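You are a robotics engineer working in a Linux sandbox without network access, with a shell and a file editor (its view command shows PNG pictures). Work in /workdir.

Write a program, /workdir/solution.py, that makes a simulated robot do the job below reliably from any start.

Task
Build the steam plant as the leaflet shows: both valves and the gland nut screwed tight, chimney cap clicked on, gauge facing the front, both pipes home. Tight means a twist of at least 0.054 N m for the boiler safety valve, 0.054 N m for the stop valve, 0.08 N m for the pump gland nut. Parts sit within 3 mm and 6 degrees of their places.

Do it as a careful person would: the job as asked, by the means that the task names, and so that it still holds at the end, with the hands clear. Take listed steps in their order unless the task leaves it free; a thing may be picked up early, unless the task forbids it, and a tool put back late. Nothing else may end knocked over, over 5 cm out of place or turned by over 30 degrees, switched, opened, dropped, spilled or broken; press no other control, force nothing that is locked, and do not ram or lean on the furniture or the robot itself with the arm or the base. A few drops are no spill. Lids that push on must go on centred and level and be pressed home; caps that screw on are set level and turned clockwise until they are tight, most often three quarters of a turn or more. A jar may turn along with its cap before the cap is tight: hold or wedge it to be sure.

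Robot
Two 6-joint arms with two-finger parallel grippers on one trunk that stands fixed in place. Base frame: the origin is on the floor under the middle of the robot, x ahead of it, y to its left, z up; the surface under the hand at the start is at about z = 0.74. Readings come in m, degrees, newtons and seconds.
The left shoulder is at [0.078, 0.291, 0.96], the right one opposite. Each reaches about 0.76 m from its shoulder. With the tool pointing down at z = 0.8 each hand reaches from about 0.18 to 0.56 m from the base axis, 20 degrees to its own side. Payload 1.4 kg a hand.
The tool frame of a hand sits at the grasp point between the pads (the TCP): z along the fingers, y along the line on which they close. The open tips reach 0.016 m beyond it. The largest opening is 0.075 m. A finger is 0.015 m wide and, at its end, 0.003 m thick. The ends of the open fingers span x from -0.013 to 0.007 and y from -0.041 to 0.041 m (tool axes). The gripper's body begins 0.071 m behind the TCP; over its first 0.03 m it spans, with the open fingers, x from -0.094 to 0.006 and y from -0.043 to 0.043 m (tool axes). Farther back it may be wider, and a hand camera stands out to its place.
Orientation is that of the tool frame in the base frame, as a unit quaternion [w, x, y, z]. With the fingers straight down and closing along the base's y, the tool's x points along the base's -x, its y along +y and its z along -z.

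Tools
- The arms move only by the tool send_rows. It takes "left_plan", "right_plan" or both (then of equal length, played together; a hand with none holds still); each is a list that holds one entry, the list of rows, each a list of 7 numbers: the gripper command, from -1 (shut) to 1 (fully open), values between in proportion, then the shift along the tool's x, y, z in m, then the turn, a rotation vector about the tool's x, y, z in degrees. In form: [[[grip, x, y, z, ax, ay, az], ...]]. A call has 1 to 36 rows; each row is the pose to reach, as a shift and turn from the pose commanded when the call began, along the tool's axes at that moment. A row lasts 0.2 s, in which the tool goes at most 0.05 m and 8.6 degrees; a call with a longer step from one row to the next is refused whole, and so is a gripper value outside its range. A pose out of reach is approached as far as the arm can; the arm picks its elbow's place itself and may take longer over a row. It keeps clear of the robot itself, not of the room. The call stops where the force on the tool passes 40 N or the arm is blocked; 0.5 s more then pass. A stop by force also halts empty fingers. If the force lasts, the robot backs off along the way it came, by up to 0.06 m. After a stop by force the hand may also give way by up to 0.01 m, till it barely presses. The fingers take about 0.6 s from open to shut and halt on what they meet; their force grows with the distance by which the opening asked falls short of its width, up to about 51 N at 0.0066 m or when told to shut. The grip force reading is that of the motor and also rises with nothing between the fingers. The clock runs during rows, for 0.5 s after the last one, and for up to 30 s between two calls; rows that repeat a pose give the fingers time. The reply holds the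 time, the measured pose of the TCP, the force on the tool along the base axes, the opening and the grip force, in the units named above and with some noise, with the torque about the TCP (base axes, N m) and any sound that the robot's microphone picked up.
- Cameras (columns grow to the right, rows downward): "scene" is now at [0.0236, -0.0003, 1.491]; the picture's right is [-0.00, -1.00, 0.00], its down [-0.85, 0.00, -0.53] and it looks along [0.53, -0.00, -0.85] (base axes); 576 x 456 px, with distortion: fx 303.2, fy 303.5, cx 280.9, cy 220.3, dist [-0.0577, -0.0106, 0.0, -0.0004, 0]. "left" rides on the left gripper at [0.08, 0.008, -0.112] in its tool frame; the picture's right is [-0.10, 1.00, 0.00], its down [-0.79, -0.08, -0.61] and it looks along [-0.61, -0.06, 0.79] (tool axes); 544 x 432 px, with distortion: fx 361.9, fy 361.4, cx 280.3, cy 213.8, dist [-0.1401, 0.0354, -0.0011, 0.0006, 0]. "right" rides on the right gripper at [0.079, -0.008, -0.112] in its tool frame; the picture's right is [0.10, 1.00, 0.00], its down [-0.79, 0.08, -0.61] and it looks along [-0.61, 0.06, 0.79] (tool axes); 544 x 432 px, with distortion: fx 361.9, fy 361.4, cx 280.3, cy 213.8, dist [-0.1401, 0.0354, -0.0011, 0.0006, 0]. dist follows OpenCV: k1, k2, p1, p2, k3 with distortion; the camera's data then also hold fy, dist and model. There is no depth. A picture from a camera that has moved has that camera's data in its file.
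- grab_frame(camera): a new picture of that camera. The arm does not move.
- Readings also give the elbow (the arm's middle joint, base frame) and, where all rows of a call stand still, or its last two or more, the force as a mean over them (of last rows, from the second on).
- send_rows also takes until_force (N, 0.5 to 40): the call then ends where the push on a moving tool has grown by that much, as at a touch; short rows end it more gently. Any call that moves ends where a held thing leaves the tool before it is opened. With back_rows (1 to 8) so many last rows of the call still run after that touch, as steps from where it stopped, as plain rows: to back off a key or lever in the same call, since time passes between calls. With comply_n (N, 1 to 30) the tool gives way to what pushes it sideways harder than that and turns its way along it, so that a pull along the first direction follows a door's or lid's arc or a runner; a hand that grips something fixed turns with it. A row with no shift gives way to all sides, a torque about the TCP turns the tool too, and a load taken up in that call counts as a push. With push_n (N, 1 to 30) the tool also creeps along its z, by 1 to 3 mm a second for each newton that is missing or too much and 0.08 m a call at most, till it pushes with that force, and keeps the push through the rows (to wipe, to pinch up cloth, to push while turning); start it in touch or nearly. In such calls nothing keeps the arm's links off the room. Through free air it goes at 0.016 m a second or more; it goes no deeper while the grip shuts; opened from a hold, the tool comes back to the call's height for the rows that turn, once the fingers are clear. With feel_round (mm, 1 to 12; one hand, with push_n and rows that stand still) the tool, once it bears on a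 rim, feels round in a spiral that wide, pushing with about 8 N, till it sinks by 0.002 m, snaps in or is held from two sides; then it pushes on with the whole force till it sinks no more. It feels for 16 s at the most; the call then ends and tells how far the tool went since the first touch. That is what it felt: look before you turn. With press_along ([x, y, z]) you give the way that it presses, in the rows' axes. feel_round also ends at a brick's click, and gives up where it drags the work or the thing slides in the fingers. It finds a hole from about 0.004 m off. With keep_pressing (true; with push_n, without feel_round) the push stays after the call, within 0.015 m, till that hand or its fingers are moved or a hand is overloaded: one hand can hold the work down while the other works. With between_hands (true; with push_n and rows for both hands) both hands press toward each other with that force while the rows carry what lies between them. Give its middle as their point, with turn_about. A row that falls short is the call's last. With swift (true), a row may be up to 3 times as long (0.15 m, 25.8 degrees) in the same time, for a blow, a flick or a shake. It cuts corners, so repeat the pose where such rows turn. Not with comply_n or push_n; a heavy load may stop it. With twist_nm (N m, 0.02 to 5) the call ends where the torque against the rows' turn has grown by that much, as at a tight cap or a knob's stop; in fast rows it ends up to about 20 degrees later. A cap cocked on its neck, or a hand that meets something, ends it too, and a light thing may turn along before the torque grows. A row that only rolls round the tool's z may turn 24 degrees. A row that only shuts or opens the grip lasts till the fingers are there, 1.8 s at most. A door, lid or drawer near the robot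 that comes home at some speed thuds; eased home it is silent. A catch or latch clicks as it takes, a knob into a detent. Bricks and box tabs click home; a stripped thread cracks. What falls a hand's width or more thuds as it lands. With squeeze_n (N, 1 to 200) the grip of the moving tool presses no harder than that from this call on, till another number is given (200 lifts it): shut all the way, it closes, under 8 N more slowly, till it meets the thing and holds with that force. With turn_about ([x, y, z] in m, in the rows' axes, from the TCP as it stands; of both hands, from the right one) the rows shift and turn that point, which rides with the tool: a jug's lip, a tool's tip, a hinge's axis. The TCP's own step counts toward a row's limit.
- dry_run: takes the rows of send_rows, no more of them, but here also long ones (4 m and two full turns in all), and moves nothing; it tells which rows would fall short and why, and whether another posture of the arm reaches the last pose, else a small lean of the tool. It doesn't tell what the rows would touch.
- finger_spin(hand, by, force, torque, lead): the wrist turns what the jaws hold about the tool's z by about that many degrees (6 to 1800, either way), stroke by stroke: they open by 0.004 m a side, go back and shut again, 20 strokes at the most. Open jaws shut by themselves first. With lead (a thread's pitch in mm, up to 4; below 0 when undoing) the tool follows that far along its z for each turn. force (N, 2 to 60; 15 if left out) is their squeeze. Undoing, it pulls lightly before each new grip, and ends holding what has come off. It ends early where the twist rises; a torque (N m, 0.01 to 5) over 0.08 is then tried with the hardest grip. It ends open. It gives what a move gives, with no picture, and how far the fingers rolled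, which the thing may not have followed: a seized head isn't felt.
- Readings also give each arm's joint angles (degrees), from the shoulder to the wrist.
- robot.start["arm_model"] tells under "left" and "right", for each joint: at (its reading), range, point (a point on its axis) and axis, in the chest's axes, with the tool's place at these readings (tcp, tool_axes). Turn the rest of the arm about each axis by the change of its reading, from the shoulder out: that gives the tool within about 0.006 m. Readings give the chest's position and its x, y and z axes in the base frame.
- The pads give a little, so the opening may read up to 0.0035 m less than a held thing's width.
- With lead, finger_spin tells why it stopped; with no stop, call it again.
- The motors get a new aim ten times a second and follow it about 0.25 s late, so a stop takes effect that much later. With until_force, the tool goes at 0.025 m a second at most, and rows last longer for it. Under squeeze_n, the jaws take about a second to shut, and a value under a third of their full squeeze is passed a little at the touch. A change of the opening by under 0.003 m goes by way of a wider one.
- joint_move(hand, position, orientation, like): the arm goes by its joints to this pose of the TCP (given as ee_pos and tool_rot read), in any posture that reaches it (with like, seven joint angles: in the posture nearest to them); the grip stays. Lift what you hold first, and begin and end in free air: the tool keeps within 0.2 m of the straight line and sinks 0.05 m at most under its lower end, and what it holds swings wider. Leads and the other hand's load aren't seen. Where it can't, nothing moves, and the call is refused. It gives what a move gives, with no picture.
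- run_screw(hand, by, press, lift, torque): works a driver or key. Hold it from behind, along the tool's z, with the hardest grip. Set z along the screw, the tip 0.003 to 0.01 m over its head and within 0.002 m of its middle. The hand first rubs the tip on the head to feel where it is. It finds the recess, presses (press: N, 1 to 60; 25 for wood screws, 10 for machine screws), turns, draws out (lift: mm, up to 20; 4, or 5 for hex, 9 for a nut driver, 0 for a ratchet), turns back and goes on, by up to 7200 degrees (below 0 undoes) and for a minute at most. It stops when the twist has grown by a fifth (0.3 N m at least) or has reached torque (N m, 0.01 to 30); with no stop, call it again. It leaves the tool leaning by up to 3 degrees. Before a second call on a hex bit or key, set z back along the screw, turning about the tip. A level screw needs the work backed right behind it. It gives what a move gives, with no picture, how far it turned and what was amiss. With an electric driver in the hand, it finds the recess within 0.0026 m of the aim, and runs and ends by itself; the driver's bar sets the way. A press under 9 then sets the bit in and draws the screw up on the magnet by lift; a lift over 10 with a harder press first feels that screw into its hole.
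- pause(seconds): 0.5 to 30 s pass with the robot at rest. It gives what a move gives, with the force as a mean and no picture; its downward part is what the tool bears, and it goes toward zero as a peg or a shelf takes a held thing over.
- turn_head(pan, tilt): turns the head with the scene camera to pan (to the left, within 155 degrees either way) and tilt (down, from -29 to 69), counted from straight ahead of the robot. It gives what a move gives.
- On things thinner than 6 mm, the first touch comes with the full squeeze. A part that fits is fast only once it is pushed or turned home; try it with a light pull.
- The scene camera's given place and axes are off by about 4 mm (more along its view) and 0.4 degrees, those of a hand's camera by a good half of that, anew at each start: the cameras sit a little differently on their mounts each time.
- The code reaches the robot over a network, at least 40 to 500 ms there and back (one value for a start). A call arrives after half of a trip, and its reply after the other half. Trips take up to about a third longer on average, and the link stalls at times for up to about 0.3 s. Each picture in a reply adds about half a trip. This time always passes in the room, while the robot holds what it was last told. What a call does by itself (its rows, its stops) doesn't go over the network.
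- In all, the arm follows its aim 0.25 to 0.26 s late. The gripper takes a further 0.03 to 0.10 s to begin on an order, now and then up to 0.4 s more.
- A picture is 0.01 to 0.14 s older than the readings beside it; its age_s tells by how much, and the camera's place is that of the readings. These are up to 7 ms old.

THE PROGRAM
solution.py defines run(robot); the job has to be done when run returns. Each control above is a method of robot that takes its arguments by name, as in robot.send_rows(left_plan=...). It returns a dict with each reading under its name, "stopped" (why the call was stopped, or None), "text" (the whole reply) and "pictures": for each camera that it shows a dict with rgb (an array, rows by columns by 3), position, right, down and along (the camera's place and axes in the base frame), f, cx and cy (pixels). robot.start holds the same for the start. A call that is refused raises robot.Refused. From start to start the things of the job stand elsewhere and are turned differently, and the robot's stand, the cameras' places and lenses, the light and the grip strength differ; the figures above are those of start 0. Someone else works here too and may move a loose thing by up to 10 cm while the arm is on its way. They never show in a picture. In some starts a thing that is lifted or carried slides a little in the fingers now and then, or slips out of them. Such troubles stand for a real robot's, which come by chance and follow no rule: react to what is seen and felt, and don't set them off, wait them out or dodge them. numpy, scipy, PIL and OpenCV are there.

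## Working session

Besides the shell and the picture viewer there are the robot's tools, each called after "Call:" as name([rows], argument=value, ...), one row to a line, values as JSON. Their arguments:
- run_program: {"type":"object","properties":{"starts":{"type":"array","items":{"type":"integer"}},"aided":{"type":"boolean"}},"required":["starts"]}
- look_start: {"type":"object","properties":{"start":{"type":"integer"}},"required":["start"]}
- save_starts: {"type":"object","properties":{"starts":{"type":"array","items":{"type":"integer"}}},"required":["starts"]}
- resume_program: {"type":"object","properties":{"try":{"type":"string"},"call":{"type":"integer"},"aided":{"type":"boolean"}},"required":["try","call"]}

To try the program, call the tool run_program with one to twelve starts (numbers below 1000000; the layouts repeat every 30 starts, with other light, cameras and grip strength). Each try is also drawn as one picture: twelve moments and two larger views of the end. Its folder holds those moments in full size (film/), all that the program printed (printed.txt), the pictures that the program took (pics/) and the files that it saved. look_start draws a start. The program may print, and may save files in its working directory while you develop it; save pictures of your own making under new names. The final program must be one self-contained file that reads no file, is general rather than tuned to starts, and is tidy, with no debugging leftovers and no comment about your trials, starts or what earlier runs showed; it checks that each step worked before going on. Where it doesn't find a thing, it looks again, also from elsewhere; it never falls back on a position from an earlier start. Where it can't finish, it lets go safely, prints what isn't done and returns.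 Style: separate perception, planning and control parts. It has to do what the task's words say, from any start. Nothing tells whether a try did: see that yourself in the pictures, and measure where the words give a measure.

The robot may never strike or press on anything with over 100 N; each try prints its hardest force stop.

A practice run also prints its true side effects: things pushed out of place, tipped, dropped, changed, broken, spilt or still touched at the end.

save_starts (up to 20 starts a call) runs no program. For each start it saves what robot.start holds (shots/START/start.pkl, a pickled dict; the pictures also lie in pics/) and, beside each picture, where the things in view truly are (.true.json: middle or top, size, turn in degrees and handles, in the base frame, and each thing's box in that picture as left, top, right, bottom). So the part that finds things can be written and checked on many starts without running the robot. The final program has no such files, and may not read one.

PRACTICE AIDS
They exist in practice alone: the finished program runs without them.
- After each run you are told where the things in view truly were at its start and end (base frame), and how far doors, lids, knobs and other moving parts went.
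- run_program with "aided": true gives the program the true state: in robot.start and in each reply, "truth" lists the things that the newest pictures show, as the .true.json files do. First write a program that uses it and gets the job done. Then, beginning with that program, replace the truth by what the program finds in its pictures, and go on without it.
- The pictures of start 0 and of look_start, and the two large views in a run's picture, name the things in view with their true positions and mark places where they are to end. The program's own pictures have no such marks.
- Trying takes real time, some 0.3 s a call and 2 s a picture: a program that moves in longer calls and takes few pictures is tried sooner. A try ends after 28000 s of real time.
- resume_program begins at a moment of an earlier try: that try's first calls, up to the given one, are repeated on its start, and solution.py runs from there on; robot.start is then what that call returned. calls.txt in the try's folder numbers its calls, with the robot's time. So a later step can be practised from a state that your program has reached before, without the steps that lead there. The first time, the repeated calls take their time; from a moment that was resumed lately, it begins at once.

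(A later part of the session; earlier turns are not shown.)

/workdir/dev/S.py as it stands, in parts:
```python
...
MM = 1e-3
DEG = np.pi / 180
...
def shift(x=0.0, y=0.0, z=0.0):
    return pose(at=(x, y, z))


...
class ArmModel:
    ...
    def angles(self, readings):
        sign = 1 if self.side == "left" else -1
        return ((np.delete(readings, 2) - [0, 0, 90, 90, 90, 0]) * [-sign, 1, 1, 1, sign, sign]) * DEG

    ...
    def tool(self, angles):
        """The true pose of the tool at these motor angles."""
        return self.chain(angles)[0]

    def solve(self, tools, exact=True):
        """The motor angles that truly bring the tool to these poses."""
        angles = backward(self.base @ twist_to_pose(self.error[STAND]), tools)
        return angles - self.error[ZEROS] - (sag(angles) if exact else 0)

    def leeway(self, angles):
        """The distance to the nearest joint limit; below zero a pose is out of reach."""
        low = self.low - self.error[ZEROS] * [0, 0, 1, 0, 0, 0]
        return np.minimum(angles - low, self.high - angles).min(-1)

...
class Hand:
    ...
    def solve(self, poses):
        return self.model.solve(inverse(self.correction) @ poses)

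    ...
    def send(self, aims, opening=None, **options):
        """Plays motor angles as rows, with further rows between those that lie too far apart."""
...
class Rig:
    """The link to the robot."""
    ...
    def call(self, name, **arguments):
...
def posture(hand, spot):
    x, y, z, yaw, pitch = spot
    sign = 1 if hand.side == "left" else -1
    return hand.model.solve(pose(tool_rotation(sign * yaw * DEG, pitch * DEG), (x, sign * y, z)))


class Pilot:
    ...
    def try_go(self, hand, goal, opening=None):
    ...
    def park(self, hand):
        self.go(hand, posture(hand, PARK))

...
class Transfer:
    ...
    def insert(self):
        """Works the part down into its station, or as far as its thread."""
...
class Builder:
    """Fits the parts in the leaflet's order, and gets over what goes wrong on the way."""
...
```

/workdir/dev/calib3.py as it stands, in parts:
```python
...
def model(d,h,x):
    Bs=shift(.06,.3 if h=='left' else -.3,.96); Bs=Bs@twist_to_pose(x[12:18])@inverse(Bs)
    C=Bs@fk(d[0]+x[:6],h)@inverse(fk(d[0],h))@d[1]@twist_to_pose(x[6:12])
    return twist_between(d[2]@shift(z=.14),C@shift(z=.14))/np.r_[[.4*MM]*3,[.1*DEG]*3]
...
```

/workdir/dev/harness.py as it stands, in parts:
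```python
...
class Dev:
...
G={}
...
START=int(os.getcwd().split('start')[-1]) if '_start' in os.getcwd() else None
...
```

```bash
cd /workdir; cat dev/lg.sh dev/pb.sh dev/routes.py dev/top.py dev/ed.py dev/build.py dev/tq.py; bash dev/lg.sh runs/023_start0 | grep -n -i "strainer\|trouble" | head -50
```

```text
#!/bin/bash
# lg.sh RUN [from to]: condensed log; with from/to also the moves
f=/workdir/runs/$1/log.txt
if [ -z "$2" ]; then grep "LEG\|TROUBLE\|CONFIRM\|FOUND\|TEXT\|Error\|NOTE" $f | sed -e 's/ [lr]\[[^]]*\]//g' | cut -c1-200
else awk -F'[][]' -v a=$2 -v b=$3 '$2>=a && $2<=b' $f | sed -e 's/ [lr]\[[^]]*\]//g' -e 's/base \[0. 0. 0. 0. 0. 0.\]//' | cut -c1-${4:-260}; fi
#!/bin/bash
# pb.sh RUN...: problems only
for r in "$@"; do for d in /workdir/runs/$r; do echo "## $(basename $d): $(grep "NOTE\|TEXT\|Error" $d/log.txt | grep -v "heard: snap'\]\|found {} missing \[\]" | sed -e 's/ [lr]\[[^]]*\]//g' -e 's/NOTE //; s/trouble: //; s/the //g; s/ calls.*//; s/ *$//' | cut -c1-110 | awk '{k=$0; sub(/^\[[0-9]*\] /,"",k); if(k==p){n++}else{if(n>1)printf " x%d",n; printf "; %s",$0; n=1}; p=k}END{if(n>1)printf " x%d",n}' | cut -c1-${W:-900})"; done; done
from det import *
from types import SimpleNamespace as NS
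def desc(T): z=T[:3,2]; return f"{np.arccos(-z[2])/DEG:.0f}@{heading(z)/DEG:.0f}"
_c=Router.cheapest
def ch(R,st,*a): r=_c(R,st,*a); R.last=(*r,st); return r
Router.cheapest=ch
def load_scene(s):
    sc,ms=pickle.load(open(f'/tmp/scene{s}.pkl','rb'))
    sc.seated=[]
    for n,b in sc.parts.items(): b.shape=KINDS[n].shape
    return sc,[NS(model=m,load=None) for m in ms]
if __name__=='__main__':
  for s in sys.argv[1:]:
    sc,hands=load_scene(s); t0=time.time(); out=f'{s} bed {sc.bedplate.world[:2,3]}:'
    for k in KINDS.values():
        fu=sc.foreseen(k); b=sc.parts[k.name]
        if not Router(fu,hands,k).first_leg(fu.parts[k.name]):
            R=Router(sc,hands,k); leg=R.first_leg(b,fu); out+=f' STAGE {k.name} {R.last[0]:.0f}'
            if leg: b.local=leg.station.place
    for k in KINDS.values():
        b=sc.parts[k.name]; o=f' | {k.name}'
        for i in range(5):
            R=Router(sc,hands,k); leg=R.first_leg(b)
            if i==0: c=R.last[0]
            if leg is None: o+=' NONE'+str([np.isfinite(x.prices).sum(1).tolist() for x in R.last[2][:4]]); break
            o+=f" {R.last[0]:.0f}{'LR'[leg.hand is hands[1]]}"+(f"{desc(leg.station.place@leg.put)}" if leg.station.final else 'h' if leg.station.entry else 's')+(f' shy{leg.station.shy*1e3:.0f}' if leg.station.shy else ''); b.local=leg.station.place
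            if leg.station.final: break
        if c>9 or k.well: out+=o
        sc.attach(k)
    print(out,f'{time.time()-t0:.0f}s',flush=True)
from routes import *
def top(sc,size=520,mark=None):
    im=np.full((size*7//13,size,3),255,np.uint8); s=size/1.3
    f=lambda p: np.int32(np.c_[(0.65-p[:,1])*s,(0.88-p[:,0])*s])
    for b in [sc.board,sc.bedplate,sc.leaflet]+sc.holders+list(sc.parts.values()):
        p=f(carry(b.world,b.shape.skin))
        if b in (sc.board,sc.bedplate,sc.leaflet): cv2.polylines(im,[cv2.convexHull(p)],True,(150,150,150))
        else:
            for q in p[::3]: cv2.circle(im,tuple(q),0,(0,0,255) if b.name==mark else (0,120,0) if b.name=='holder' else (90,60,0))
            if b.name!='holder': cv2.putText(im,b.name[:6],tuple(p.mean(0).astype(int)+[4,-6]),0,.33,(0,0,0))
    return im
if __name__=='__main__':
    ims=[]
    for a in sys.argv[1:]:
        s,_,m=a.partition(':'); im=top(load_scene(s)[0],780,m); cv2.putText(im,s,(5,15),0,.5,(255,0,0)); ims.append(im)
    cv2.imwrite('/tmp/a.png',sheet(ims,2))
import re
def sub(f,a,b,n=1):
    f='/workdir/src/'+f if not f.startswith('/') else f
    s=open(f).read(); assert a in s,(f,a); open(f,'w').write(s.replace(a,b,n))
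def method(f,name,new,cls=None):
    """replace (or, with an empty text, delete) a method or function"""
    f='/workdir/src/'+f; s=open(f).read(); k=s.index('class '+cls) if cls else 0
    m=re.compile(r'^( *)def %s\('%name,re.M).search(s,k); ind=len(m.group(1)); i=m.start()
    if s[:i].rstrip('\n').split('\n')[-1].strip().startswith('@'): i=s.rindex('\n',0,i-1)+1
    e=re.compile(r'\n\n+(?= {0,%d}\S)'%ind).search(s,m.end()); j=e.start() if e else len(s.rstrip('\n'))
    new=new.strip('\n')
    s=s[:i]+new+s[j:] if new else s[:i].rstrip('\n')+s[j:]
    open(f,'w').write(s)
import glob,sys
def source(skip=()):
    return '\n'.join(open(f).read().rstrip('\n')+'\n' for f in sorted(glob.glob('/workdir/src/*.py')))
if __name__=='__main__':
    open('/workdir/dev/S.py','w').write(source())
    if len(sys.argv)>1: open('/workdir/solution.py','w').write(source())
import re,sys,glob
for d in sorted(sum([glob.glob('/workdir/runs/'+a) for a in sys.argv[1:]],[])):
    out=''
    for l in open(d+'/log.txt'):
        if '=== LEG' in l:
            if out.count(' ')>6: print(out)
            m=re.search(r'LEG (\w+) \w* ?(left|right).* put (\S+)',l); out=f"{d.split('start')[1]:>3} {m[1][:4]} {m[2][0]} {m[3]:7}"; tot=0
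        m=re.search(r'stroke end \[\S+ \S+ (\S+)\] lag \[\S+ \S+ (\S+)\]',l)
        if m: out+=f' {float(m[1])*100:.0f}/{float(m[2])*10:.0f}'
    if out.count(' ')>6: print(out)grep: /workdir/runs/runs/023_start0/log.txt: No such file or directory
```

```bash
cd /workdir; for s in 0 6 7 9 12 3 13 15; do echo "## $s"; bash dev/lg.sh 023_start$s | grep "LEG strainer\|CONFIRM strainer" | head -4; done; bash dev/lg.sh 023_start0 | sed -n 18,30p
```

```text
## 0
[530] === LEG strainer right final shy 8 pick 20@53 put 20@75 width 18 
[557] CONFIRM strainer False q 0.01 base q [0.07] [-0.1 0.3 0.1 -0.6 -0.1 0.] TRUE [0.51, -0.112, 0.865] yaw -70.0 tilt 1 z [0.842, 0.887]
[561] CONFIRM strainer False q 0.10 base q [0.07, 0.09, 0.04] [0.3 3.3 4.5 -6.6 -0.3 -0.] TRUE [0.512, -0.162, 0.92] yaw -34.0 tilt 28 z [0.896, 0.944]
[577] CONFIRM strainer False q 0.06 base q [0.04, 0.02] [-0. -0.3 -0.1 0.2 0.7 -0.] TRUE [0.474, -0.243, 1.036] yaw -50.0 tilt 29 z [1.012, 1.06] UNREGISTERED
## 6
[486] === LEG strainer right final shy 8 pick 20@0 put 20@-15 width 18 
[512] CONFIRM strainer False q 0.01 base q [0.09, 0.07] [0. 0.1 -0. -0.3 -0.3 -0.] TRUE [0.487, -0.067, 0.867] yaw -122.0 tilt 1 z [0.845, 0.889]
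[516] CONFIRM strainer False q 0.11 base q [0.09, 0.07, 0.1, 0.13] [1.1 -1.7 7.1 3.3 2.1 0.] TRUE [0.513, -0.093, 0.819] yaw -22.0 tilt 21 z [0.794, 0.844]
[532] CONFIRM strainer False q 0.09 base q [0.03, 0.04] [-1.7 -0.2 3.2 0.5 -2.4 -0.] TRUE [0.43, -0.224, 1.039] yaw -24.0 tilt 27 z [1.013, 1.064] UNREGISTERED
## 7
[433] === LEG strainer right final shy 4 pick 20@-19 put 20@-15 width 18 
[450] === LEG strainer right [0.3 0.15 0.75] pick 20@-15 put 15@62 width 18 
[454] === LEG strainer right final shy 4 pick 15@61 put 20@30 width 18 
[471] CONFIRM strainer True q 0.76 base q [0.88] [0.2 0.8 0.2 1. 0. -0.] TRUE [0.47, -0.078, 0.783] yaw -157.0 tilt 0 z [0.761, 0.805]
## 9
[397] === LEG strainer right final shy 4 pick 10@-13 put 10@60 width 18 
[423] CONFIRM strainer False q 0.70 base q [0.81, 0.78] [-1.8 0.5 -0.6 0.8 1.6 -0.] TRUE [0.469, -0.027, 0.783] yaw 95.0 tilt 0 z [0.761, 0.805]
[427] CONFIRM strainer True q 0.76 base q [0.81, 0.78, 0.76, 0.77] [-1.3 0.6 -0.1 1.1 1.3 0.] TRUE [0.469, -0.027, 0.783] yaw 95.0 tilt 0 z [0.761, 0.805]
## 12
[393] === LEG strainer right final shy 4 pick 10@-10 put 10@14 width 18 
[423] CONFIRM strainer True q 0.76 base q [0.84, 0.73] [-0.6 1. -0.4 1.3 0.4 0.] TRUE [0.47, -0.028, 0.783] yaw -61.0 tilt 0 z [0.761, 0.805]
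## 3
[663] === LEG strainer right final shy 4 pick 10@-10 put 10@15 width 18 
[689] CONFIRM strainer True q 0.73 base q [0.81, 0.76] [-0.5 0.6 -0. 1.4 0.3 0.] TRUE [0.519, -0.128, 0.783] yaw 140.0 tilt 0 z [0.761, 0.805]
## 13
[493] === LEG strainer right final shy 8 pick 20@8 put 20@30 width 18 
[519] CONFIRM strainer True q 0.79 base q [0.75, 0.72] [0.3 0.3 0. 1.3 0.1 0.] TRUE [0.519, -0.028, 0.783] yaw 164.0 tilt 0 z [0.761, 0.805]
## 15
[437] === LEG strainer right final shy 4 pick 10@-8 put 10@30 width 18 
[466] CONFIRM strainer True q 0.74 base q [0.81, 0.77] [-0.5 0.8 -0.1 1.3 0.5 -0.] TRUE [0.47, -0.078, 0.783] yaw -145.0 tilt 0 z [0.761, 0.805]
[396] CONFIRM gauge True q 0.74 base q [0.74, 0.79] [0.7 0.1 0.3 0.1 -0.9 -0.1] TRUE [0.482, 0.116, 0.897] yaw -90.0 tilt 0 z [0.87, 0.925]
[396] === LEG chimney left final pick 20@3 put 20@-16 width 18 
[424] CONFIRM chimney True q 0.85 base q [0.65, 0.82] [0.1 -1. -0.2 -0.7 -0. 0.] TRUE [0.519, 0.115, 0.927] yaw 166.0 tilt 0 z [0.89, 0.964]
[424] === LEG cap left final pick 30@-15 put 30@-16 width 28 
[444] TEXT ['heard: snap'] 
[452] CONFIRM cap True q 0.73 base q [0.87, 0.96] [0.1 0.2 -0. -0.3 -0.3 -0.] TRUE [0.518, 0.116, 0.964] yaw -92.0 tilt 0 z [0.956, 0.972]
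[452] === LEG tank right final pick 20@-69 put 20@120 width 50 
[475] TROUBLE the right arm does not reach TRUE [0.519, -0.07, 0.788] yaw -90.0 tilt 0 z [0.757, 0.819] 
[477] NOTE trouble: the right arm does not reach 
[477] NOTE trouble: the right arm does not reach 
[477] === LEG tank right final pick 29@45 put 30@45 width 50 
[504] CONFIRM tank True q 0.71 base q [0.88, 0.93] [0.1 0.1 -0.2 -0.2 0. 0.1] TRUE [0.52, -0.07, 0.788] yaw -90.0 tilt 0 z [0.757, 0.819]
[504] === LEG pump right final pick 30@-36 put 30@90 width 19 
```

```bash
cd /workdir; grep -n "def strainer_shape" -A14 src/12_parts.py; grep -n "def tank_shape" -A22 src/12_parts.py; cat src/14_hand_shape.py; grep -n "def lid_shape" -A10 src/12_parts.py;  grep -n "def ram_shape" -A10 src/12_parts.py; grep -n "def cup_shape" -A6 src/12_parts.py
```

```text
153:def strainer_shape(radius=9, foot=6.1, head=33.9, shoulder=39.8, knob=3, neck=42.5, top=44.5):
154-    shape = Shape().turned(STEEL, [(5, 6), (5, 0), (radius, 0), (radius, foot)], crease=0.6)
155-    shape.turned(MESH, [(radius, foot), (radius, head)], crease=0)
156-    return shape.turned(STEEL, [(radius, head), (radius, shoulder), (knob, neck), (knob, top),
157-                                (0, top)], crease=0.6).done()
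158-
159-
160-def nut_shape(radius=11.7, bore=6.4, top=15.8):
161-    return Shape().tube(BRASS, radius, bore, 0, top).done()
162-
163-
164-def lid_shape(plug=21.5, seat=7.3, radius=25.2, rim=8.5, knob=6.9, neck=15.6, top=26.6):
165-    return Shape().turned(BRASS, [(0, 0), (plug, 0), (plug, seat), (radius, seat), (radius, rim),
166-                                  (knob, neck), (knob, top - 1.5), (knob - 1.5, top),
167-                                  (0, top)]).done()
144:def tank_shape(radius=24.8, bore=22.6, top=57.7, hole=32.1, reach=38.7, lug=4.9, half_width=6.8, column=6.7,
145-               column_x=-32.9, column_low=0, column_top=61.6, column_bore=4.5, pin=3.9, pin_top=16):
146-    shape = Shape().tube(COPPER, radius, bore, 0, top, floor=4)
147-    add_lugs(shape, COPPER, hole, reach, 0, lug, half_width, 2.6)
148-    shape.rod(BRASS, pin, 4, pin_top)
149-    return shape.tube(BRASS, column, column_bore, column_low, column_top, floor=column_top - 10,
150-                      at=(column_x, 0, 0)).done()
151-
152-
153-def strainer_shape(radius=9, foot=6.1, head=33.9, shoulder=39.8, knob=3, neck=42.5, top=44.5):
154-    shape = Shape().turned(STEEL, [(5, 6), (5, 0), (radius, 0), (radius, foot)], crease=0.6)
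155-    shape.turned(MESH, [(radius, foot), (radius, head)], crease=0)
156-    return shape.turned(STEEL, [(radius, head), (radius, shoulder), (knob, neck), (knob, top),
157-                                (0, top)], crease=0.6).done()
158-
159-
160-def nut_shape(radius=11.7, bore=6.4, top=15.8):
161-    return Shape().tube(BRASS, radius, bore, 0, top).done()
162-
163-
164-def lid_shape(plug=21.5, seat=7.3, radius=25.2, rim=8.5, knob=6.9, neck=15.6, top=26.6):
165-    return Shape().turned(BRASS, [(0, 0), (plug, 0), (plug, seat), (radius, seat), (radius, rim),
166-                                  (knob, neck), (knob, top - 1.5), (knob - 1.5, top),

# The gripper in its tool frame; a finger's y counts outward from its pad.

def finger_shape(side, tip=16.2, tip_back=-7, tip_front=5.3, tip_inner=0.7, tip_thick=3.6, waist=-13.3,
                 waist_back=-29.3, waist_inner=0.9, waist_thick=7.2, heel=-54.5, heel_back=-61.3,
                 heel_inner=2.3, heel_thick=24.2, front=7.2, root=-66):
    def section(z, x, y):
        return [(a, side * b, z) for a in x for b in y]

    joint = section(waist, (waist_back, front), (waist_inner, waist_thick))
    shape = Shape(1.2 * MM, 4 * MM)
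    shape.convex(BLACK, joint + section(tip, (tip_back, tip_front), (tip_inner, tip_thick)), crease=0)
    shape.convex(BLACK, joint + [corner for z in (heel, root) for corner in section(
        z, (heel_back, front), (heel_inner, heel_thick))], crease=0).done()
    height = shape.edges[:, 2] / MM
    shape.edges = shape.edges[(abs(height - waist) > 0.01) & (height > heel + 10)]
    return shape


def slider_shape(side):
    across = (-88, 7) if side > 0 else (-94, 1)
    return Shape(5 * MM, 6 * MM).box(BLACK, across, (-37 * side, 24 * side), (-73, -64)).done()


def palm_shape():
    shape = Shape(5 * MM, 6 * MM).box(BLACK, (-94, 7), (-43, 43), (-101, -71))
    shape.convex(BLACK, [(-44 + 36 * np.cos(a), 36 * np.sin(a), z) for z in (-101, -200)
                         for a in np.arange(8) * np.pi / 4])
    return shape.done()


def camera_shape():
    return Shape(5 * MM, 6 * MM).box(BLACK, (-15, 15), (-15, 15), (-28, 2)).done()
164:def lid_shape(plug=21.5, seat=7.3, radius=25.2, rim=8.5, knob=6.9, neck=15.6, top=26.6):
165-    return Shape().turned(BRASS, [(0, 0), (plug, 0), (plug, seat), (radius, seat), (radius, rim),
166-                                  (knob, neck), (knob, top - 1.5), (knob - 1.5, top),
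167-                                  (0, top)]).done()
168-
169-
170-def ram_shape(rod=4.8, neck=67, waist=6.9, knob=11.1, knob_low=70.3, knob_high=81, brow=7.6, brow_z=84.3,
171-              top=86.7):
172-    shape = Shape().turned(STEEL, [(0, 0), (rod, 0), (rod, neck)])
173-    return shape.turned(BLACK, [(0, neck), (waist, neck), (knob, knob_low), (knob, knob_high),
174-                                (brow, brow_z), (0, top)], crease=0).done()
170:def ram_shape(rod=4.8, neck=67, waist=6.9, knob=11.1, knob_low=70.3, knob_high=81, brow=7.6, brow_z=84.3,
171-              top=86.7):
172-    shape = Shape().turned(STEEL, [(0, 0), (rod, 0), (rod, neck)])
173-    return shape.turned(BLACK, [(0, neck), (waist, neck), (knob, knob_low), (knob, knob_high),
174-                                (brow, brow_z), (0, top)], crease=0).done()
175-
176-
177-def pipe_shape(half_span, top, tip=2.8, seat=9, nut=5.2, nut_top=17, radius=3, bend=11):
178-    shape = Shape()
179-    arc = [(half_span - bend + bend * np.cos(a), 0, top - radius - bend + bend * np.sin(a))
180-           for a in np.linspace(0, np.pi / 2, 5)]
49:def cup_shape(radius=11.9, bore=6.1, top=25.7):
50-    return holder_shape(radius, bore, top)
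51-
52-
53-def burner_shape(radius=16.9, face=14.8, top=17.2):
54-    shape = Shape().turned(BRASS, [(0, 0), (radius, 0), (radius, top), (face, top)])
55-    return shape.turned(WHITE, [(face, top), (0, top)], crease=0).done()
```

```bash
cd /workdir; bash dev/lg.sh 023_start6 495 513 170; echo; bash dev/lg.sh 023_start13 503 519 170
```

```text
[495] 3 r gap 16.7 F[-0. 1. -0.] off[-23.1 -230.9 2.8] rot[-0.5 -0.1 15.5] 
[496] 18 l gap 74.8 F[-0. -0. 0.] 
[497] 11 r gap 16.7 F[2. 0. 1.] off[0.4 -0.6 70.6] rot[0.3 -0.2 0.7] 
[499] measure strainer q 0.76 in hand [-0.4 -1. 0.4] [-1.6 0.8 0.3] base [-0. -0.1 -0.1 -0. 0.1 0.2] [0.85, 0.73] r gap 16.7 F[2. 0. 1.] off[0.4 -1.4 69.5] rot[1.8 0.2 0.
[500] 2 r gap 16.7 F[2. 2. 0.] off[0.9 0.2 56.4] rot[0. -0.1 -0.6] 
[501] 4 r gap 16.7 F[0. 1. -0.] off[-0.9 0.1 18.2] rot[-0.1 0.1 -0.3] 
[502] 2 r gap 16.7 F[-2. -1. 0.] off[-1.4 -0.3 14.5] rot[-0.2 0.2 -0.] 
[503] 3 r gap 16.7 F[-2. -1. -0.] off[-1.5 -0.1 9.2] rot[-0.2 0.3 -0.1] 
[504] 20 r gap 16.7 F[-3. -3. 0.] off[-1.4 0.3 2.1] rot[-0.3 0.6 -0.] 
[505] 11 r gap 16.7 F[-2. -2. -0.] off[-1.9 1.1 1.4] rot[-0.1 0.4 -0.2] 
[507] 2 r gap 16.7 F[-5. -4. 0.] off[-1.1 0.4 1.8] rot[-0.2 0.5 -0.3]
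[508] 1 r gap 20.1 F[-1. -1. -1.] tcp-part[-0.5 -0.7 0.] 
[509] 3 r gap 20.1 F[-2. -3. -2.] tcp-part[-12.8 0.5 19.9] 
[510] 4 r gap 20.1 F[-5. -4. -4.] tcp-part[-32.2 10.2 84.3] 
[512] CONFIRM strainer False q 0.01 base q [0.09, 0.07] [0. 0.1 -0. -0.3 -0.3 -0.] TRUE [0.487, -0.067, 0.867] yaw -122.0 tilt 1 z [0.845, 0.889]
[513] 10 l gap 74.8 F[-2. 0. -1.] 

[503] 17 l gap 75.0 F[-0. 0. 0.] 
[504] 9 r gap 16.4 F[6. 4. 0.] off[-1.6 0.4 68.9] rot[0.2 -0.3 0.1] 
[506] measure strainer q 0.75 in hand [1. -0. -0.1] [-0.3 0.4 0.2] base [-0.2 -0.1 -0.2 -0.1 0.1 0.4] [0.85, 0.71] r gap 16.4 F[6. 4. 0.] off[-2.2 -1.6 67.4] rot[-0.1 0.2
[507] 2 r gap 16.4 F[-2. -1. 0.] off[-0.2 -1.1 55.7] rot[-0.3 0.4 0.] 
[508] 4 r gap 16.4 F[-0. 0. 1.] off[1.8 0.9 20.1] rot[-0.1 0. 0.] 
[509] 2 r gap 16.4 F[-2. -1. -0.] off[0.5 -1.1 13.7] rot[-0.1 0.1 -0.1] 
[510] 3 r gap 16.4 F[-1. -1. -0.] off[-0.9 -0.5 9.7] rot[-0.3 0.2 0.] 
[511] 20 r gap 16.4 F[-2. -1. -0.] off[-1.1 -1.6 1.7] rot[-0.4 0.6 0.3] 
[512] 12 r gap 16.4 F[0. 0. 0.] off[-1. -1.4 0.4] rot[-0.5 0.7 0.2] 
[514] 2 r gap 16.4 F[-6. -2. -1.] off[-0.3 -1.7 0.2] rot[-0.5 0.7 0.1]
[515] 1 r gap 24.4 F[0. 0. -0.] tcp-part[2.4 2.6 0.9] 
[516] 3 r gap 24.4 F[2. 1. -1.] tcp-part[-5.9 -2.2 29.] 
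[517] 3 r gap 24.4 F[-0. -0. 0.] tcp-part[-23.7 -13.2 85.8] 
[519] CONFIRM strainer True q 0.79 base q [0.75, 0.72] [0.3 0.3 0. 1.3 0.1 0.] TRUE [0.519, -0.028, 0.783] yaw 164.0 tilt 0 z [0.761, 0.805]
[519] END calls 519 pics 120 sim 860s real 887s waiting 798s cpu 59s 
[519] === LEG gland nut left final pick 20@-45 put 20@0 width 23 
```

```bash
cd /workdir; python3 dev/tq.py '023_*' '022_*' '020_*'; bash dev/lg.sh 023_start13 | grep -n "gland" | head; 
```

```text
 39 tank r 0@35   
 39 pump r 30@0   
 39 stra r 6@19   
 39 stra r 7@3    
 69 fire l 0@-0   
 69 boil l 0@-0   
 69 gaug l 10@0   
 39 tank r 0@55   
 39 stra r 6@27   
 39 stra r 7@22   
 39 stra r 4@32   
 39 glan l 10@-15  2/9 5/8 6/7 5/5 3/4 6/4 14/10
 69 fire l 0@-1   
 69 boil l 0@-1   
 69 pump r 30@0   
 69 wide l 15@0   
 69 safe l 10@-16  6/5 4/9 6/5 2/10 9/7 4/6 8/6
  0 safe l 20@-30  4/1 5/-2 3/-0 1/3 6/3 6/4 5/-0 12/5 7/5 12/4
  0 stop l 20@-1   4/6 7/2 9/1 4/2 2/1 7/2 3/3 6/4 8/5 11/9 10/4
  0 stop l 20@-31  13/3 10/6 8/3 12/7 5/1 11/5 9/4 9/5 11/6 9/5 10/5 7/2
  0 gaug l 20@-2  
  0 tank r 30@45  
  0 pump r 30@90  
  0 stra r 20@75  
  0 glan l 20@-0   4/5 4/9 6/6 8/5 4/6 5/5 8/9 3/7 8/6 5/4 4/7 8/8 6/3 8/9 7/5 11/8 8/8 11/12 11/11 9/7 12/7 13/10 6/8
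  0 ram r 5@-90  
  0 ram r 5@90   
  0 ram r 5@-90  
  0 ram r 5@-90  
  0 ram r 5@-90  
  0 ram r 5@90   
  0 ram r 5@-90  
  0 wide l 15@-0  
  0 narr r 18@34  
  0 narr r 48@27  
  0 narr r 42@73  
  0 narr r 42@72  
  0 narr r 10@90  
 12 fire l 0@-5   
 12 boil l 0@-5   
 12 safe l 10@-17  4/5 7/5 5/3 3/6 3/6 5/3 13/9 13/9
 12 stop l 10@-17  5/4 5/3 4/7 2/6 3/6 4/5 10/7 14/12
 12 glan l 10@-1   0/8 5/6 3/7 6/8 7/8 3/13 6/15 6/7 4/9 5/12 11/15 15/17 21/14 19/13
 13 burn l 0@-8   
 13 fire l 0@-8   
 13 safe l 10@-15  3/3 4/4 4/6 0/5 4/1 6/7 8/5 12/7
 13 stop l 20@-1   6/2 5/2 3/3 4/3 6/1 3/2 11/3 10/3 2/2
 13 gaug l 20@0   
 13 tank r 20@0   
 13 pump l 10@0   
 13 pump l 40@0   
 13 glan l 20@0    8/5 7/7 10/2 6/5 10/8 10/10 4/5 4/7 7/6 2/4
 13 narr l 15@0   
 15 fire l 0@-6   
 15 boil l 0@-6   
 15 safe l 10@-16  0/1 6/6 3/3 1/1 4/4 6/3 9/8 8/8
 15 stop l 10@-18  3/4 4/6 4/3 5/3 4/3 3/5 12/9 12/10
 15 glan r 20@45   4/5 4/3 3/2 6/2 5/2 4/4 4/5
 15 glan l 10@0   
 15 lid r 0@91   
  3 burn l 20@-0  
  3 fire l 20@-0  
  3 fire l 40@-0  
  3 boil l 40@45  
  3 safe l 20@-30  6/6 6/6 10/6 1/3 7/7 5/4 4/4 6/6 5/9 7/2 6/8 14/15 14/13 10/11 11/7 8/9
  3 stop l 30@-16  -1/-0 7/4 -2/3 2/7 3/3 2/3 -2/4 4/3 0/4 6/7 15/7 15/8 13/4 15/4
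  3 gaug l 20@60  
  3 gaug l 50@-1  
  3 tank r 50@45  
  3 pump r 20@90  
  3 stra r 10@15  
  3 glan r 20@45   7/5 5/1 8/5 7/7 5/9 4/5 7/8 7/9 13/10 20/12 21/13
  3 glan r 21@15  
  3 lid r 10@16  
  3 wide l 30@-0  
  3 wide r 41@49  
  3 wide r 48@52  
  3 wide r 36@36  
  3 narr r 15@-0  
  6 fire l 10@15  
  6 safe l 20@-29  4/2 4/-1 2/0 6/1 5/2 8/0 3/1 14/6 10/7 16/5
  6 stop l 20@-16  5/2 8/3 3/1 5/2 2/7 1/4 3/5 5/1 12/6 19/9 13/7 12/6
  6 gaug l 20@-1  
  6 tank r 20@-0  
  6 pump l 60@-0  
  6 pump r 60@90  
  6 glan r 30@45   0/9 3/7 5/3 4/4 9/2 3/3 9/6 4/2 3/4 6/4 16/6 17/10 21/11 12/10
  6 ram r 5@90   
  6 ram r 5@-90  
  6 ram r 5@-90  
  6 ram r 5@-90  
  6 ram r 5@-90  
  6 ram r 5@-90  
  6 ram r 5@-90  
  6 ram r 5@-90  
  6 ram r 5@-90  
  6 ram r 5@-90  
  6 narr r 18@34  
  6 narr r 46@14  
  6 narr r 48@59  
  6 narr r 40@90  
  6 narr r 20@90  
  6 narr r 75@-0  
  6 narr r 36@36  
  7 burn l 20@75  
  7 fire l 0@3    
  7 boil l 0@3    
  7 safe l 10@-15  6/2 6/6 4/2 5/4 2/8 6/6 9/9 10/10
  7 stop l 10@-15  4/3 1/4 4/7 4/4 2/8 3/5 10/10 11/5
  7 gaug l 20@-1  
  7 tank r 0@3    
  7 pump l 60@-0  
  7 pump l 60@0   
  7 pump l 60@0   
  7 pump r 20@90  
  7 stra r 15@62  
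  7 stra r 20@30  
  7 glan r 20@45   4/4 6/4 5/3 3/5 3/5 4/6 21/9 16/10
  7 lid r 2@-41  
  7 lid r 3@1    
  7 ram r 80@59  
  7 narr l 15@-0  
  7 narr r 10@90  
  7 narr r 4@-60  
  7 narr r 2@-18  
  7 narr r 4@66   
  7 narr r 5@75   
  9 burn l 0@-6   
  9 fire l 0@-6   
  9 boil l 0@-6   
  9 safe l 10@-15  4/4 2/4 -1/2 4/4 -1/7 4/5 13/10 17/11
  9 stop l 10@-16  3/3 6/6 3/3 1/8 7/3 7/3 9/6 8/11
  9 gaug l 20@-2  
  9 tank r 0@-6   
  9 pump r 30@-0  
  9 stra r 10@60  
  9 glan l 10@-0   5/6 6/5 0/3 3/4 7/5 7/4 9/5 4/6 4/7 7/6 5/6 14/12 15/10 21/15 18/12
  9 ram r 40@44  
  9 narr l 15@-0  
35:[519] === LEG gland nut left final pick 20@-45 put 20@0 width 23 
42:[623] === LEG gland nut left final pick 18@-45 put 20@30 width 23 
43:[625] TROUBLE the gland nut is not where it was TRUE [0.519, 0.059, 0.831] yaw -46.0 tilt 0 z [0.823, 0.839] 
44:[625] NOTE trouble: the gland nut is not where it was 
71:[787] NOTE failed ['gland nut', 'ram'] calls 787 pics 180 sim 1371s real 1355s waiting 1229s cpu 92s 
```

```bash
cd /workdir; bash dev/lg.sh 023_start13 536 600 150 | cut -c1-175; echo; bash dev/lg.sh 023_start15 | grep -A4 "LEG gland" | head -12
```

```text
[537] measure gland nut q 0.85 in hand [-0.7 0.5 -0.8] [0.2 0.3 -0.4] base [-0.1 0. 0.1 -0.1 0. -0.3] [0.7, 0.0] l gap 22.8 F[-6. 4. -3.] off[3.2 -2.3
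[538] 3 l gap 22.8 F[-3. 1. -0.] off[-1.8 1.3 11.8] rot[0.2 0.3 0.1] 
[539] 2 l gap 22.8 F[-3. 2. -1.] off[-0. 1. 9.9] rot[-0.1 -0. 0.1] 
[540] 3 l gap 22.8 F[0. -0. 1.] off[-0.1 1.7 6.2] rot[-0. 0.1 0.2] 
[541] 20 l gap 22.8 F[1. -1. 4.] off[-0.7 0.2 5.9] rot[0.2 0.3 0.1] 
[543] measure gland nut q 0.78 in hand [0.1 0. -0.2] [-0. 0.1 0.] base [0. 0.2 0.1 0.1 -0.1 -0.] [0.7, 0.0] l gap 22.8 F[1. -1. 4.] off[0.3 2.4 6.5] r
[544] 20 l gap 22.8 F[-0. 1. 1.] off[-0.6 -0.5 2.8] rot[0.2 0.1 0.4] 
[546] measure gland nut q 0.81 in hand [-0.1 -0. 0.1] [0. 0. -0.] base [-0.3 -0.3 0. 0.4 0.3 0.4] [0.7, 0.0] l gap 22.8 F[-0. 1. 1.] off[0.6 -0.2 2.7]
[547] 1 l gap 23.6 F[2. -0. 1.] off[0.8 0.1 2.8] rot[-0.2 0.5 0.5] 
[548] 7 l gap 23.6 F[-4. 2. -1.] off[1. 0.4 2.8] rot[0.6 0.5 -47.5] 
[548] stroke end [-0.08 -0.03 0.08] lag [-0.2 -1.6 0.5] 
[549] 2 l gap 23.6 F[0. 1. -1.] off[1. 0.7 3.5] rot[0.5 0.5 -47.] 
[550] 1 l gap 35.6 F[2. -1. -1.] off[1. 0.4 4.5] rot[0.4 0.3 -47.] 
[551] 16 l gap 35.6 F[5. -3. 0.] off[2.3 1.5 8.9] rot[-1.7 -0.5 64.7] 
[552] 2 l gap 35.6 F[1. -0. 0.] off[2.1 -1.1 8.2] rot[-1.2 -0.7 64.3] 
[553] 2 l gap 35.6 F[2. 0. 0.] off[-2.4 -0. 0.1] rot[0.2 -0. 64.] 
[554] 2 l gap 35.6 F[0. 1. -1.] off[-0.9 0.3 -0.5] rot[0.1 -0.1 63.8] 
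[555] 2 l gap 35.6 F[4. -3. 1.] off[-0.5 -0.1 3.] rot[-0.4 -0.5 63.8] 
[556] 1 l gap 23.0 F[0. 0. 0.] off[3. -1. 7.] rot[-1.2 -0.8 64.] 
[557] 15 l gap 23.0 F[-6. 4. -0.] off[0.7 3. 5.7] rot[0.8 -0. -47.3] 
[557] stroke end [-0.01 -0.02 0.07] lag [0.3 -0.4 0.7] 
[558] 2 l gap 23.0 F[2. -2. -2.] off[0.3 4.2 6.7] rot[0.7 -0.1 -47.1] 
[559] 1 l gap 35.0 F[0. -0. -1.] off[0.4 3.9 6.6] rot[0.6 -0.1 -46.8] 
[560] 16 l gap 35.0 F[-6. 4. -0.] off[1.7 1.2 8.9] rot[-1.3 -0.7 64.7] 
[561] 2 l gap 35.0 F[-2. 2. -0.] off[0. -0.1 6.5] rot[-0.8 -0.6 64.3] 
[562] 2 l gap 35.0 F[-2. 1. -0.] off[0.7 0. 2.1] rot[-0.3 -0.3 64.] 
[563] 1 l gap 23.6 F[-0. 0. 0.] off[2.2 -1.7 -0.2] rot[-0.6 -0.6 63.8] 
[564] 15 l gap 23.6 F[-5. 4. -2.] off[0.6 0.6 -0.8] rot[0.8 0.3 -47.8] 
[564] stroke end [0.02 -0.07 0.1] lag [0.4 -0.2 0.2] 
[565] 2 l gap 23.6 F[2. -1. -0.] off[0.5 1. 0.1] rot[0.7 0. -47.7] 
[566] 1 l gap 35.6 F[4. -2. -0.] off[0.9 0.8 2.7] rot[0.7 -0.5 -47.4] 
[567] 16 l gap 35.6 F[6. -4. -0.] off[2. 1.2 6.3] rot[-1. -0.7 64.7] 
[568] 2 l gap 35.6 F[-4. 2. -0.] off[-0.5 -0.2 2.7] rot[-0.7 -0.4 64.1] 
[569] 1 l gap 23.0 F[-0. 0. 0.] off[2.6 -1.9 5.3] rot[-1.3 -0.7 64.2] 
[570] 15 l gap 22.8 F[2. -1. -0.] off[0.8 -0.1 5.7] rot[0.5 -0.6 -47.5] 
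[570] stroke end [-0.05 0.03 0.06] lag [-0.2 -0.8 0.5] 
[571] 2 l gap 22.8 F[0. -0. -1.] off[0.7 0.8 6.] rot[0.5 -0.6 -47.2] 
[572] 1 l gap 35.8 F[-0. 0. -1.] off[0.9 0.7 6.8] rot[0.4 -0.7 -46.9] 
[573] 16 l gap 35.8 F[-3. 3. 0.] off[2.1 0.5 9.] rot[-1.7 -1. 64.4] 
[574] 2 l gap 35.8 F[-6. 4. -1.] off[0.5 0.9 5.2] rot[-0.6 -0.5 64.4] 
[575] 2 l gap 35.8 F[1. -0. 1.] off[-0.9 0.4 0.4] rot[-0.1 -0.2 64.] 
[576] 1 l gap 23.6 F[-0. 1. -0.] off[2.7 -2.4 0.3] rot[-0.8 -0.6 64.1] 
[577] 15 l gap 23.6 F[3. -2. 0.] off[1.7 0.9 0.5] rot[0.6 1. -47.2] 
[577] stroke end [0.04 0. 0.1] lag [0.5 0.5 0.8] 
[578] 2 l gap 23.6 F[-2. 1. -3.] off[0.6 1.1 0.1] rot[0.4 1.1 -46.9] 
[579] 1 l gap 35.6 F[3. -1. -1.] off[1.8 0.9 2.3] rot[0.6 0.4 -46.7] 
[580] 16 l gap 35.6 F[-0. 0. -1.] off[1. 1.8 6.] rot[-1.1 -0.6 64.3] 
[581] 2 l gap 35.6 F[-7. 5. -1.] off[-0.9 1.4 4.8] rot[-0.4 -0.4 64.3] 
[582] 2 l gap 35.6 F[-2. 1. -1.] off[0.2 -0.8 3.6] rot[-0.5 -0.6 64.2] 
[583] 1 l gap 23.2 F[-1. 1. 0.] off[2. -2.4 2.] rot[-0.7 -0.6 64.1] 
[584] 15 l gap 23.2 F[3. -2. 0.] off[1. 0.2 3.3] rot[0.7 0.7 -47.] 
[584] stroke end [0.04 0.02 0.1] lag [0.5 0.2 1.] 
[585] 2 l gap 23.2 F[3. -2. 0.] off[0.4 1.4 3.1] rot[0.6 0.8 -46.6] 
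[586] 1 l gap 35.2 F[3. -1. -0.] off[1.3 0.6 7.1] rot[0.7 0.1 -46.7] 
[587] 16 l gap 35.2 F[6. -4. 0.] off[1.3 1.3 5.7] rot[-1.2 -0.7 64.8] 
[588] 2 l gap 35.2 F[5. -3. 0.] off[0.3 0.7 5.] rot[-0.5 -0.6 64.2] 
[589] 2 l gap 35.2 F[2. -1. 2.] off[-1.9 0.8 -1.1] rot[0.1 -0.2 64.] 
[590] 2 l gap 35.2 F[-4. 2. -0.] off[0.5 -0.5 2.6] rot[-0.2 -0.4 64.] 
[591] 1 l gap 23.2 F[-0. 0. -0.] off[1.4 -1.8 -0.5] rot[-0.7 -0.4 63.9] 
[592] 15 l gap 23.2 F[-1. 1. -1.] off[-0. 0. -0.3] rot[0.8 0.5 -47.5] 
[592] stroke end [-0.02 0.03 0.04] lag [0.5 0. 0.5] 
[593] 2 l gap 23.2 F[1. -1. -0.] off[0.1 1.2 0.5] rot[0.8 0.5 -47.2] 
[594] 1 l gap 35.2 F[3. -1. -0.] off[0.2 0.3 3.6] rot[0.6 -0.1 -47.] 
[595] 16 l gap 35.2 F[-6. 4. -0.] off[1.7 1.2 7.7] rot[-1.3 -0.7 64.6] 
[596] 2 l gap 35.2 F[-1. 1. -0.] off[1.2 -0.7 6.1] rot[-1.1 -0.8 64.2] 
[597] 2 l gap 35.2 F[2. 0. 1.] off[-0.5 -0.2 0.4] rot[-0.1 -0.4 64.] 
[598] 1 l gap 23.2 F[1. -0. 0.] off[2.2 -0.1 -1.9] rot[-0.4 -0.5 63.9] 
[599] 15 l gap 23.2 F[1. -0. 0.] off[0.4 0.6 -1.3] rot[0.7 0.2 -47.3] 
[599] stroke end [-0.04 0.04 0.04] lag [0.3 -0.2 0.7] 
[600] 2 l gap 23.2 F[2. -1. -2.] off[0.5 1.3 -0.9] rot[0.6 0. -46.9] 

[466] === LEG gland nut right final pick 20@24 put 20@45 width 23 
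[523] TEXT ['stopped in row 21 (right hand): the held thing left the tool; the commanded pose is now the measured one'] 
[523] TROUBLE in send the right arm fell short: stopped in row 21 (right hand): the held thing left the tool; the commanded pose is now the measured one 
[523] TROUBLE the right arm fell short: stopped in row 21 (right hand): the held thing left the tool; the commanded pose is now the measured one TRUE [0.479, 0.003, 0.834] yaw -108.0 tilt 8 z [0.824, 
[526] NOTE trouble: the right arm does not reach 
--
[526] === LEG gland nut left final pick 8@-40 put 10@0 width 23 
[529] TROUBLE the gland nut is not where it was TRUE [0.47, 0.009, 0.831] yaw -107.0 tilt 0 z [0.823, 0.839] 
[529] NOTE trouble: the gland nut is not where it was 
[539] FOUND gland nut [523.75 146.99 768.89] q 1.02 TRUE [0.47, 0.009, 0.831] yaw -107.0 tilt 0 z [0.823, 0.839] 
[539] === LEG gland nut left [0.3 -0.18 0.76] pick 41@-60 put 30@-60 width 23 
[541] TROUBLE the gland nut is not where it was TRUE [0.47, 0.009, 0.831] yaw -107.0 tilt 0 z [0.823, 0.839] 
```

```bash
cd /workdir; cat > solution.py <<'EOF'
import sys; sys.path.insert(0,'/workdir/dev')
from harness import *
def run(robot):
    D=Dev(robot); B=Builder(Rig(D)); G['scene']=B.scene; rec=[]
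    rng=np.random.default_rng(START)
    for h in B.rig.hands:
        def note(tag): rec.append((h.side,tag,D.sim,h.aim.copy(),h.angles.copy(),h.force.copy(),h.torque.copy()))
        n=0
        while n<9:
            spot=(rng.uniform(.35,.58),rng.uniform(0,.35),rng.uniform(.93,1.0),rng.uniform(-40,30),rng.uniform(5,40))
            q=posture(h,spot); q[5]=rng.uniform(-70,70)*DEG
            if h.model.leeway(q)<4*DEG or not B.pilot.try_go(h,q): continue
            n+=1; note('arrive')
            for i in range(3): h.send([h.aim]); note('hold')
            for dz in (-4,4)[::1 if n%2 else -1]:
                d=h.model.solve(shift(z=dz*MM)@h.model.tool(h.angles))-h.angles
                h.send([h.aim+d]*2); note(f'step{dz}')
                for i in range(2): h.send([h.aim]); note('hold')
            D.pause(seconds=4); B.rig.call('pause',seconds=0.5); note('long')
        B.pilot.park(h)
    pickle.dump((rec,[h.model for h in B.rig.hands]),open('steps.pkl','wb'))
EOF
python3 dev/build.py
```

```text
(no output)
```

Call:
run_program(starts=[13,15,3], aided=true)

```text
start 13: the program ran to its end; ended at 298 s after 222 calls; force stops 0; side effects: none; picture: runs/024_start13/film.png
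truly, at the start (base frame, m): gas burner middle [0.514, 0.361, 0.758], turned 115.0 degrees; firebox middle [0.651, 0.241, 0.772], turned 3.0 degrees; upright boiler middle [0.39, 0.457, 0.794], turned 55.0 degrees; tall chimney middle [0.572, 0.252, 0.786], turned -38.0 degrees; small boiler gauge middle [0.385, 0.135, 0.779], turned -90.0 degrees; feed pump middle [0.633, 0.147, 0.785], turned -84.0 degrees; pump ram middle [0.631, -0.195, 0.754], turned 86.0 degrees; copper feed tank middle [0.562, -0.273, 0.78], turned -18.0 degrees; water strainer middle [0.55, -0.185, 0.771], turned 142.0 degrees; feed tank lid middle [0.422, -0.274, 0.762], turned 102.0 degrees; wide copper pipe middle [0.385, 0.055, 0.782], turned -90.0 degrees; narrow copper pipe middle [0.385, -0.04, 0.776], turned -90.0 degrees; boiler safety valve middle [0.455, 0.27, 0.767], turned -90.0 degrees; stop valve middle [0.52, 0.27, 0.763], turned -90.0 degrees; copper chimney cap middle [0.385, 0.2, 0.757], turned -90.0 degrees; pump gland nut middle [0.38, -0.125, 0.757], turned -90.0 degrees
truly, at the end (base frame, m): gas burner middle [0.514, 0.361, 0.758], turned 115.0 degrees; firebox middle [0.651, 0.241, 0.772], turned 3.0 degrees; upright boiler middle [0.39, 0.457, 0.794], turned 55.0 degrees; tall chimney middle [0.572, 0.252, 0.786], turned -38.0 degrees; small boiler gauge middle [0.385, 0.135, 0.779], turned -90.0 degrees; feed pump middle [0.633, 0.147, 0.785], turned -84.0 degrees; pump ram middle [0.631, -0.195, 0.754], turned 86.0 degrees; copper feed tank middle [0.562, -0.273, 0.78], turned -18.0 degrees; water strainer middle [0.55, -0.185, 0.771], turned 142.0 degrees; feed tank lid middle [0.422, -0.274, 0.762], turned 102.0 degrees; wide copper pipe middle [0.385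, 0.055, 0.782], turned -90.0 degrees; narrow copper pipe middle [0.385, -0.04, 0.776], turned -90.0 degrees; boiler safety valve middle [0.455, 0.27, 0.767], turned -90.0 degrees; stop valve middle [0.52, 0.27, 0.763], turned -90.0 degrees; copper chimney cap middle [0.385, 0.2, 0.757], turned -90.0 degrees; pump gland nut middle [0.38, -0.125, 0.757], turned -90.0 degrees

start 15: the program ran to its end; ended at 307 s after 222 calls; force stops 0; side effects: none; picture: runs/024_start15/film.png
truly, at the start (base frame, m): gas burner middle [0.561, 0.142, 0.758], turned 30.0 degrees; firebox middle [0.314, 0.23, 0.775], turned 60.0 degrees; upright boiler middle [0.459, 0.312, 0.799], turned 26.0 degrees; tall chimney middle [0.54, 0.22, 0.786], turned -95.0 degrees; small boiler gauge middle [0.357, 0.042, 0.756], turned 16.0 degrees; feed pump middle [0.502, -0.182, 0.785], turned -61.0 degrees; pump ram middle [0.603, -0.066, 0.783], turned -149.0 degrees; copper feed tank middle [0.578, -0.279, 0.78], turned -178.0 degrees; water strainer middle [0.427, -0.316, 0.771], turned 177.0 degrees; feed tank lid middle [0.272, -0.335, 0.759], turned -48.0 degrees; wide copper pipe middle [0.335, 0.005, 0.782], turned -90.0 degrees; narrow copper pipe middle [0.335, -0.09, 0.776], turned -90.0 degrees; boiler safety valve middle [0.405, 0.22, 0.767], turned -90.0 degrees; stop valve middle [0.46, 0.21, 0.763], turned -14.0 degrees; copper chimney cap middle [0.331, 0.13, 0.757], turned -98.0 degrees; pump gland nut middle [0.345, -0.194, 0.757], turned -128.0 degrees
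truly, at the end (base frame, m): gas burner middle [0.561, 0.142, 0.758], turned 30.0 degrees; firebox middle [0.314, 0.23, 0.775], turned 60.0 degrees; upright boiler middle [0.459, 0.312, 0.799], turned 26.0 degrees; tall chimney middle [0.54, 0.22, 0.786], turned -95.0 degrees; small boiler gauge middle [0.357, 0.042, 0.756], turned 16.0 degrees; feed pump middle [0.502, -0.182, 0.785], turned -61.0 degrees; pump ram middle [0.603, -0.066, 0.783], turned -149.0 degrees; copper feed tank middle [0.578, -0.279, 0.78], turned -178.0 degrees; water strainer middle [0.427, -0.316, 0.771], turned 177.0 degrees; feed tank lid middle [0.272, -0.335, 0.759], turned -48.0 degrees; wide copper pipe middle [0.335, 0.005, 0.782], turned -90.0 degrees; narrow copper pipe middle [0.335, -0.09, 0.776], turned -90.0 degrees; boiler safety valve middle [0.405, 0.22, 0.767], turned -90.0 degrees; stop valve middle [0.46, 0.21, 0.763], turned -14.0 degrees; copper chimney cap middle [0.331, 0.13, 0.757], turned -98.0 degrees; pump gland nut middle [0.345, -0.194, 0.757], turned -128.0 degrees

start 3: the program ran to its end; ended at 305 s after 222 calls; force stops 0; side effects: none; picture: runs/024_start3/film.png
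truly, at the start (base frame, m): gas burner middle [0.312, 0.079, 0.749], turned -162.0 degrees; firebox middle [0.602, 0.362, 0.766], turned 81.0 degrees; upright boiler middle [0.619, 0.254, 0.799], turned 160.0 degrees; tall chimney middle [0.59, 0.17, 0.786], turned -95.0 degrees; small boiler gauge middle [0.403, 0.071, 0.756], turned -68.0 degrees; feed pump middle [0.499, -0.213, 0.785], turned 9.0 degrees; pump ram middle [0.453, -0.276, 0.758], turned -157.0 degrees; copper feed tank middle [0.654, -0.344, 0.777], turned -130.0 degrees; water strainer middle [0.452, -0.37, 0.771], turned 115.0 degrees; feed tank lid middle [0.533, -0.369, 0.762], turned 142.0 degrees; wide copper pipe middle [0.385, -0.045, 0.782], turned -90.0 degrees; narrow copper pipe middle [0.385, -0.14, 0.776], turned -90.0 degrees; boiler safety valve middle [0.463, 0.19, 0.764], turned 172.0 degrees; stop valve middle [0.52, 0.17, 0.763], turned -90.0 degrees; copper chimney cap middle [0.382, 0.102, 0.757], turned -90.0 degrees; pump gland nut middle [0.38, -0.225, 0.757], turned -90.0 degrees
truly, at the end (base frame, m): gas burner middle [0.312, 0.079, 0.749], turned -162.0 degrees; firebox middle [0.602, 0.362, 0.766], turned 81.0 degrees; upright boiler middle [0.619, 0.254, 0.799], turned 160.0 degrees; tall chimney middle [0.59, 0.17, 0.786], turned -95.0 degrees; small boiler gauge middle [0.403, 0.071, 0.756], turned -68.0 degrees; feed pump middle [0.499, -0.213, 0.785], turned 9.0 degrees; pump ram middle [0.453, -0.276, 0.758], turned -157.0 degrees; copper feed tank middle [0.654, -0.344, 0.777], turned -130.0 degrees; water strainer middle [0.452, -0.37, 0.771], turned 115.0 degrees; feed tank lid middle [0.533, -0.369, 0.762], turned 142.0 degrees; wide copper pipe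 middle [0.385, -0.045, 0.782], turned -90.0 degrees; narrow copper pipe middle [0.385, -0.14, 0.776], turned -90.0 degrees; boiler safety valve middle [0.463, 0.19, 0.764], turned 172.0 degrees; stop valve middle [0.52, 0.17, 0.763], turned -90.0 degrees; copper chimney cap middle [0.382, 0.102, 0.757], turned -90.0 degrees; pump gland nut middle [0.38, -0.225, 0.757], turned -90.0 degrees
```

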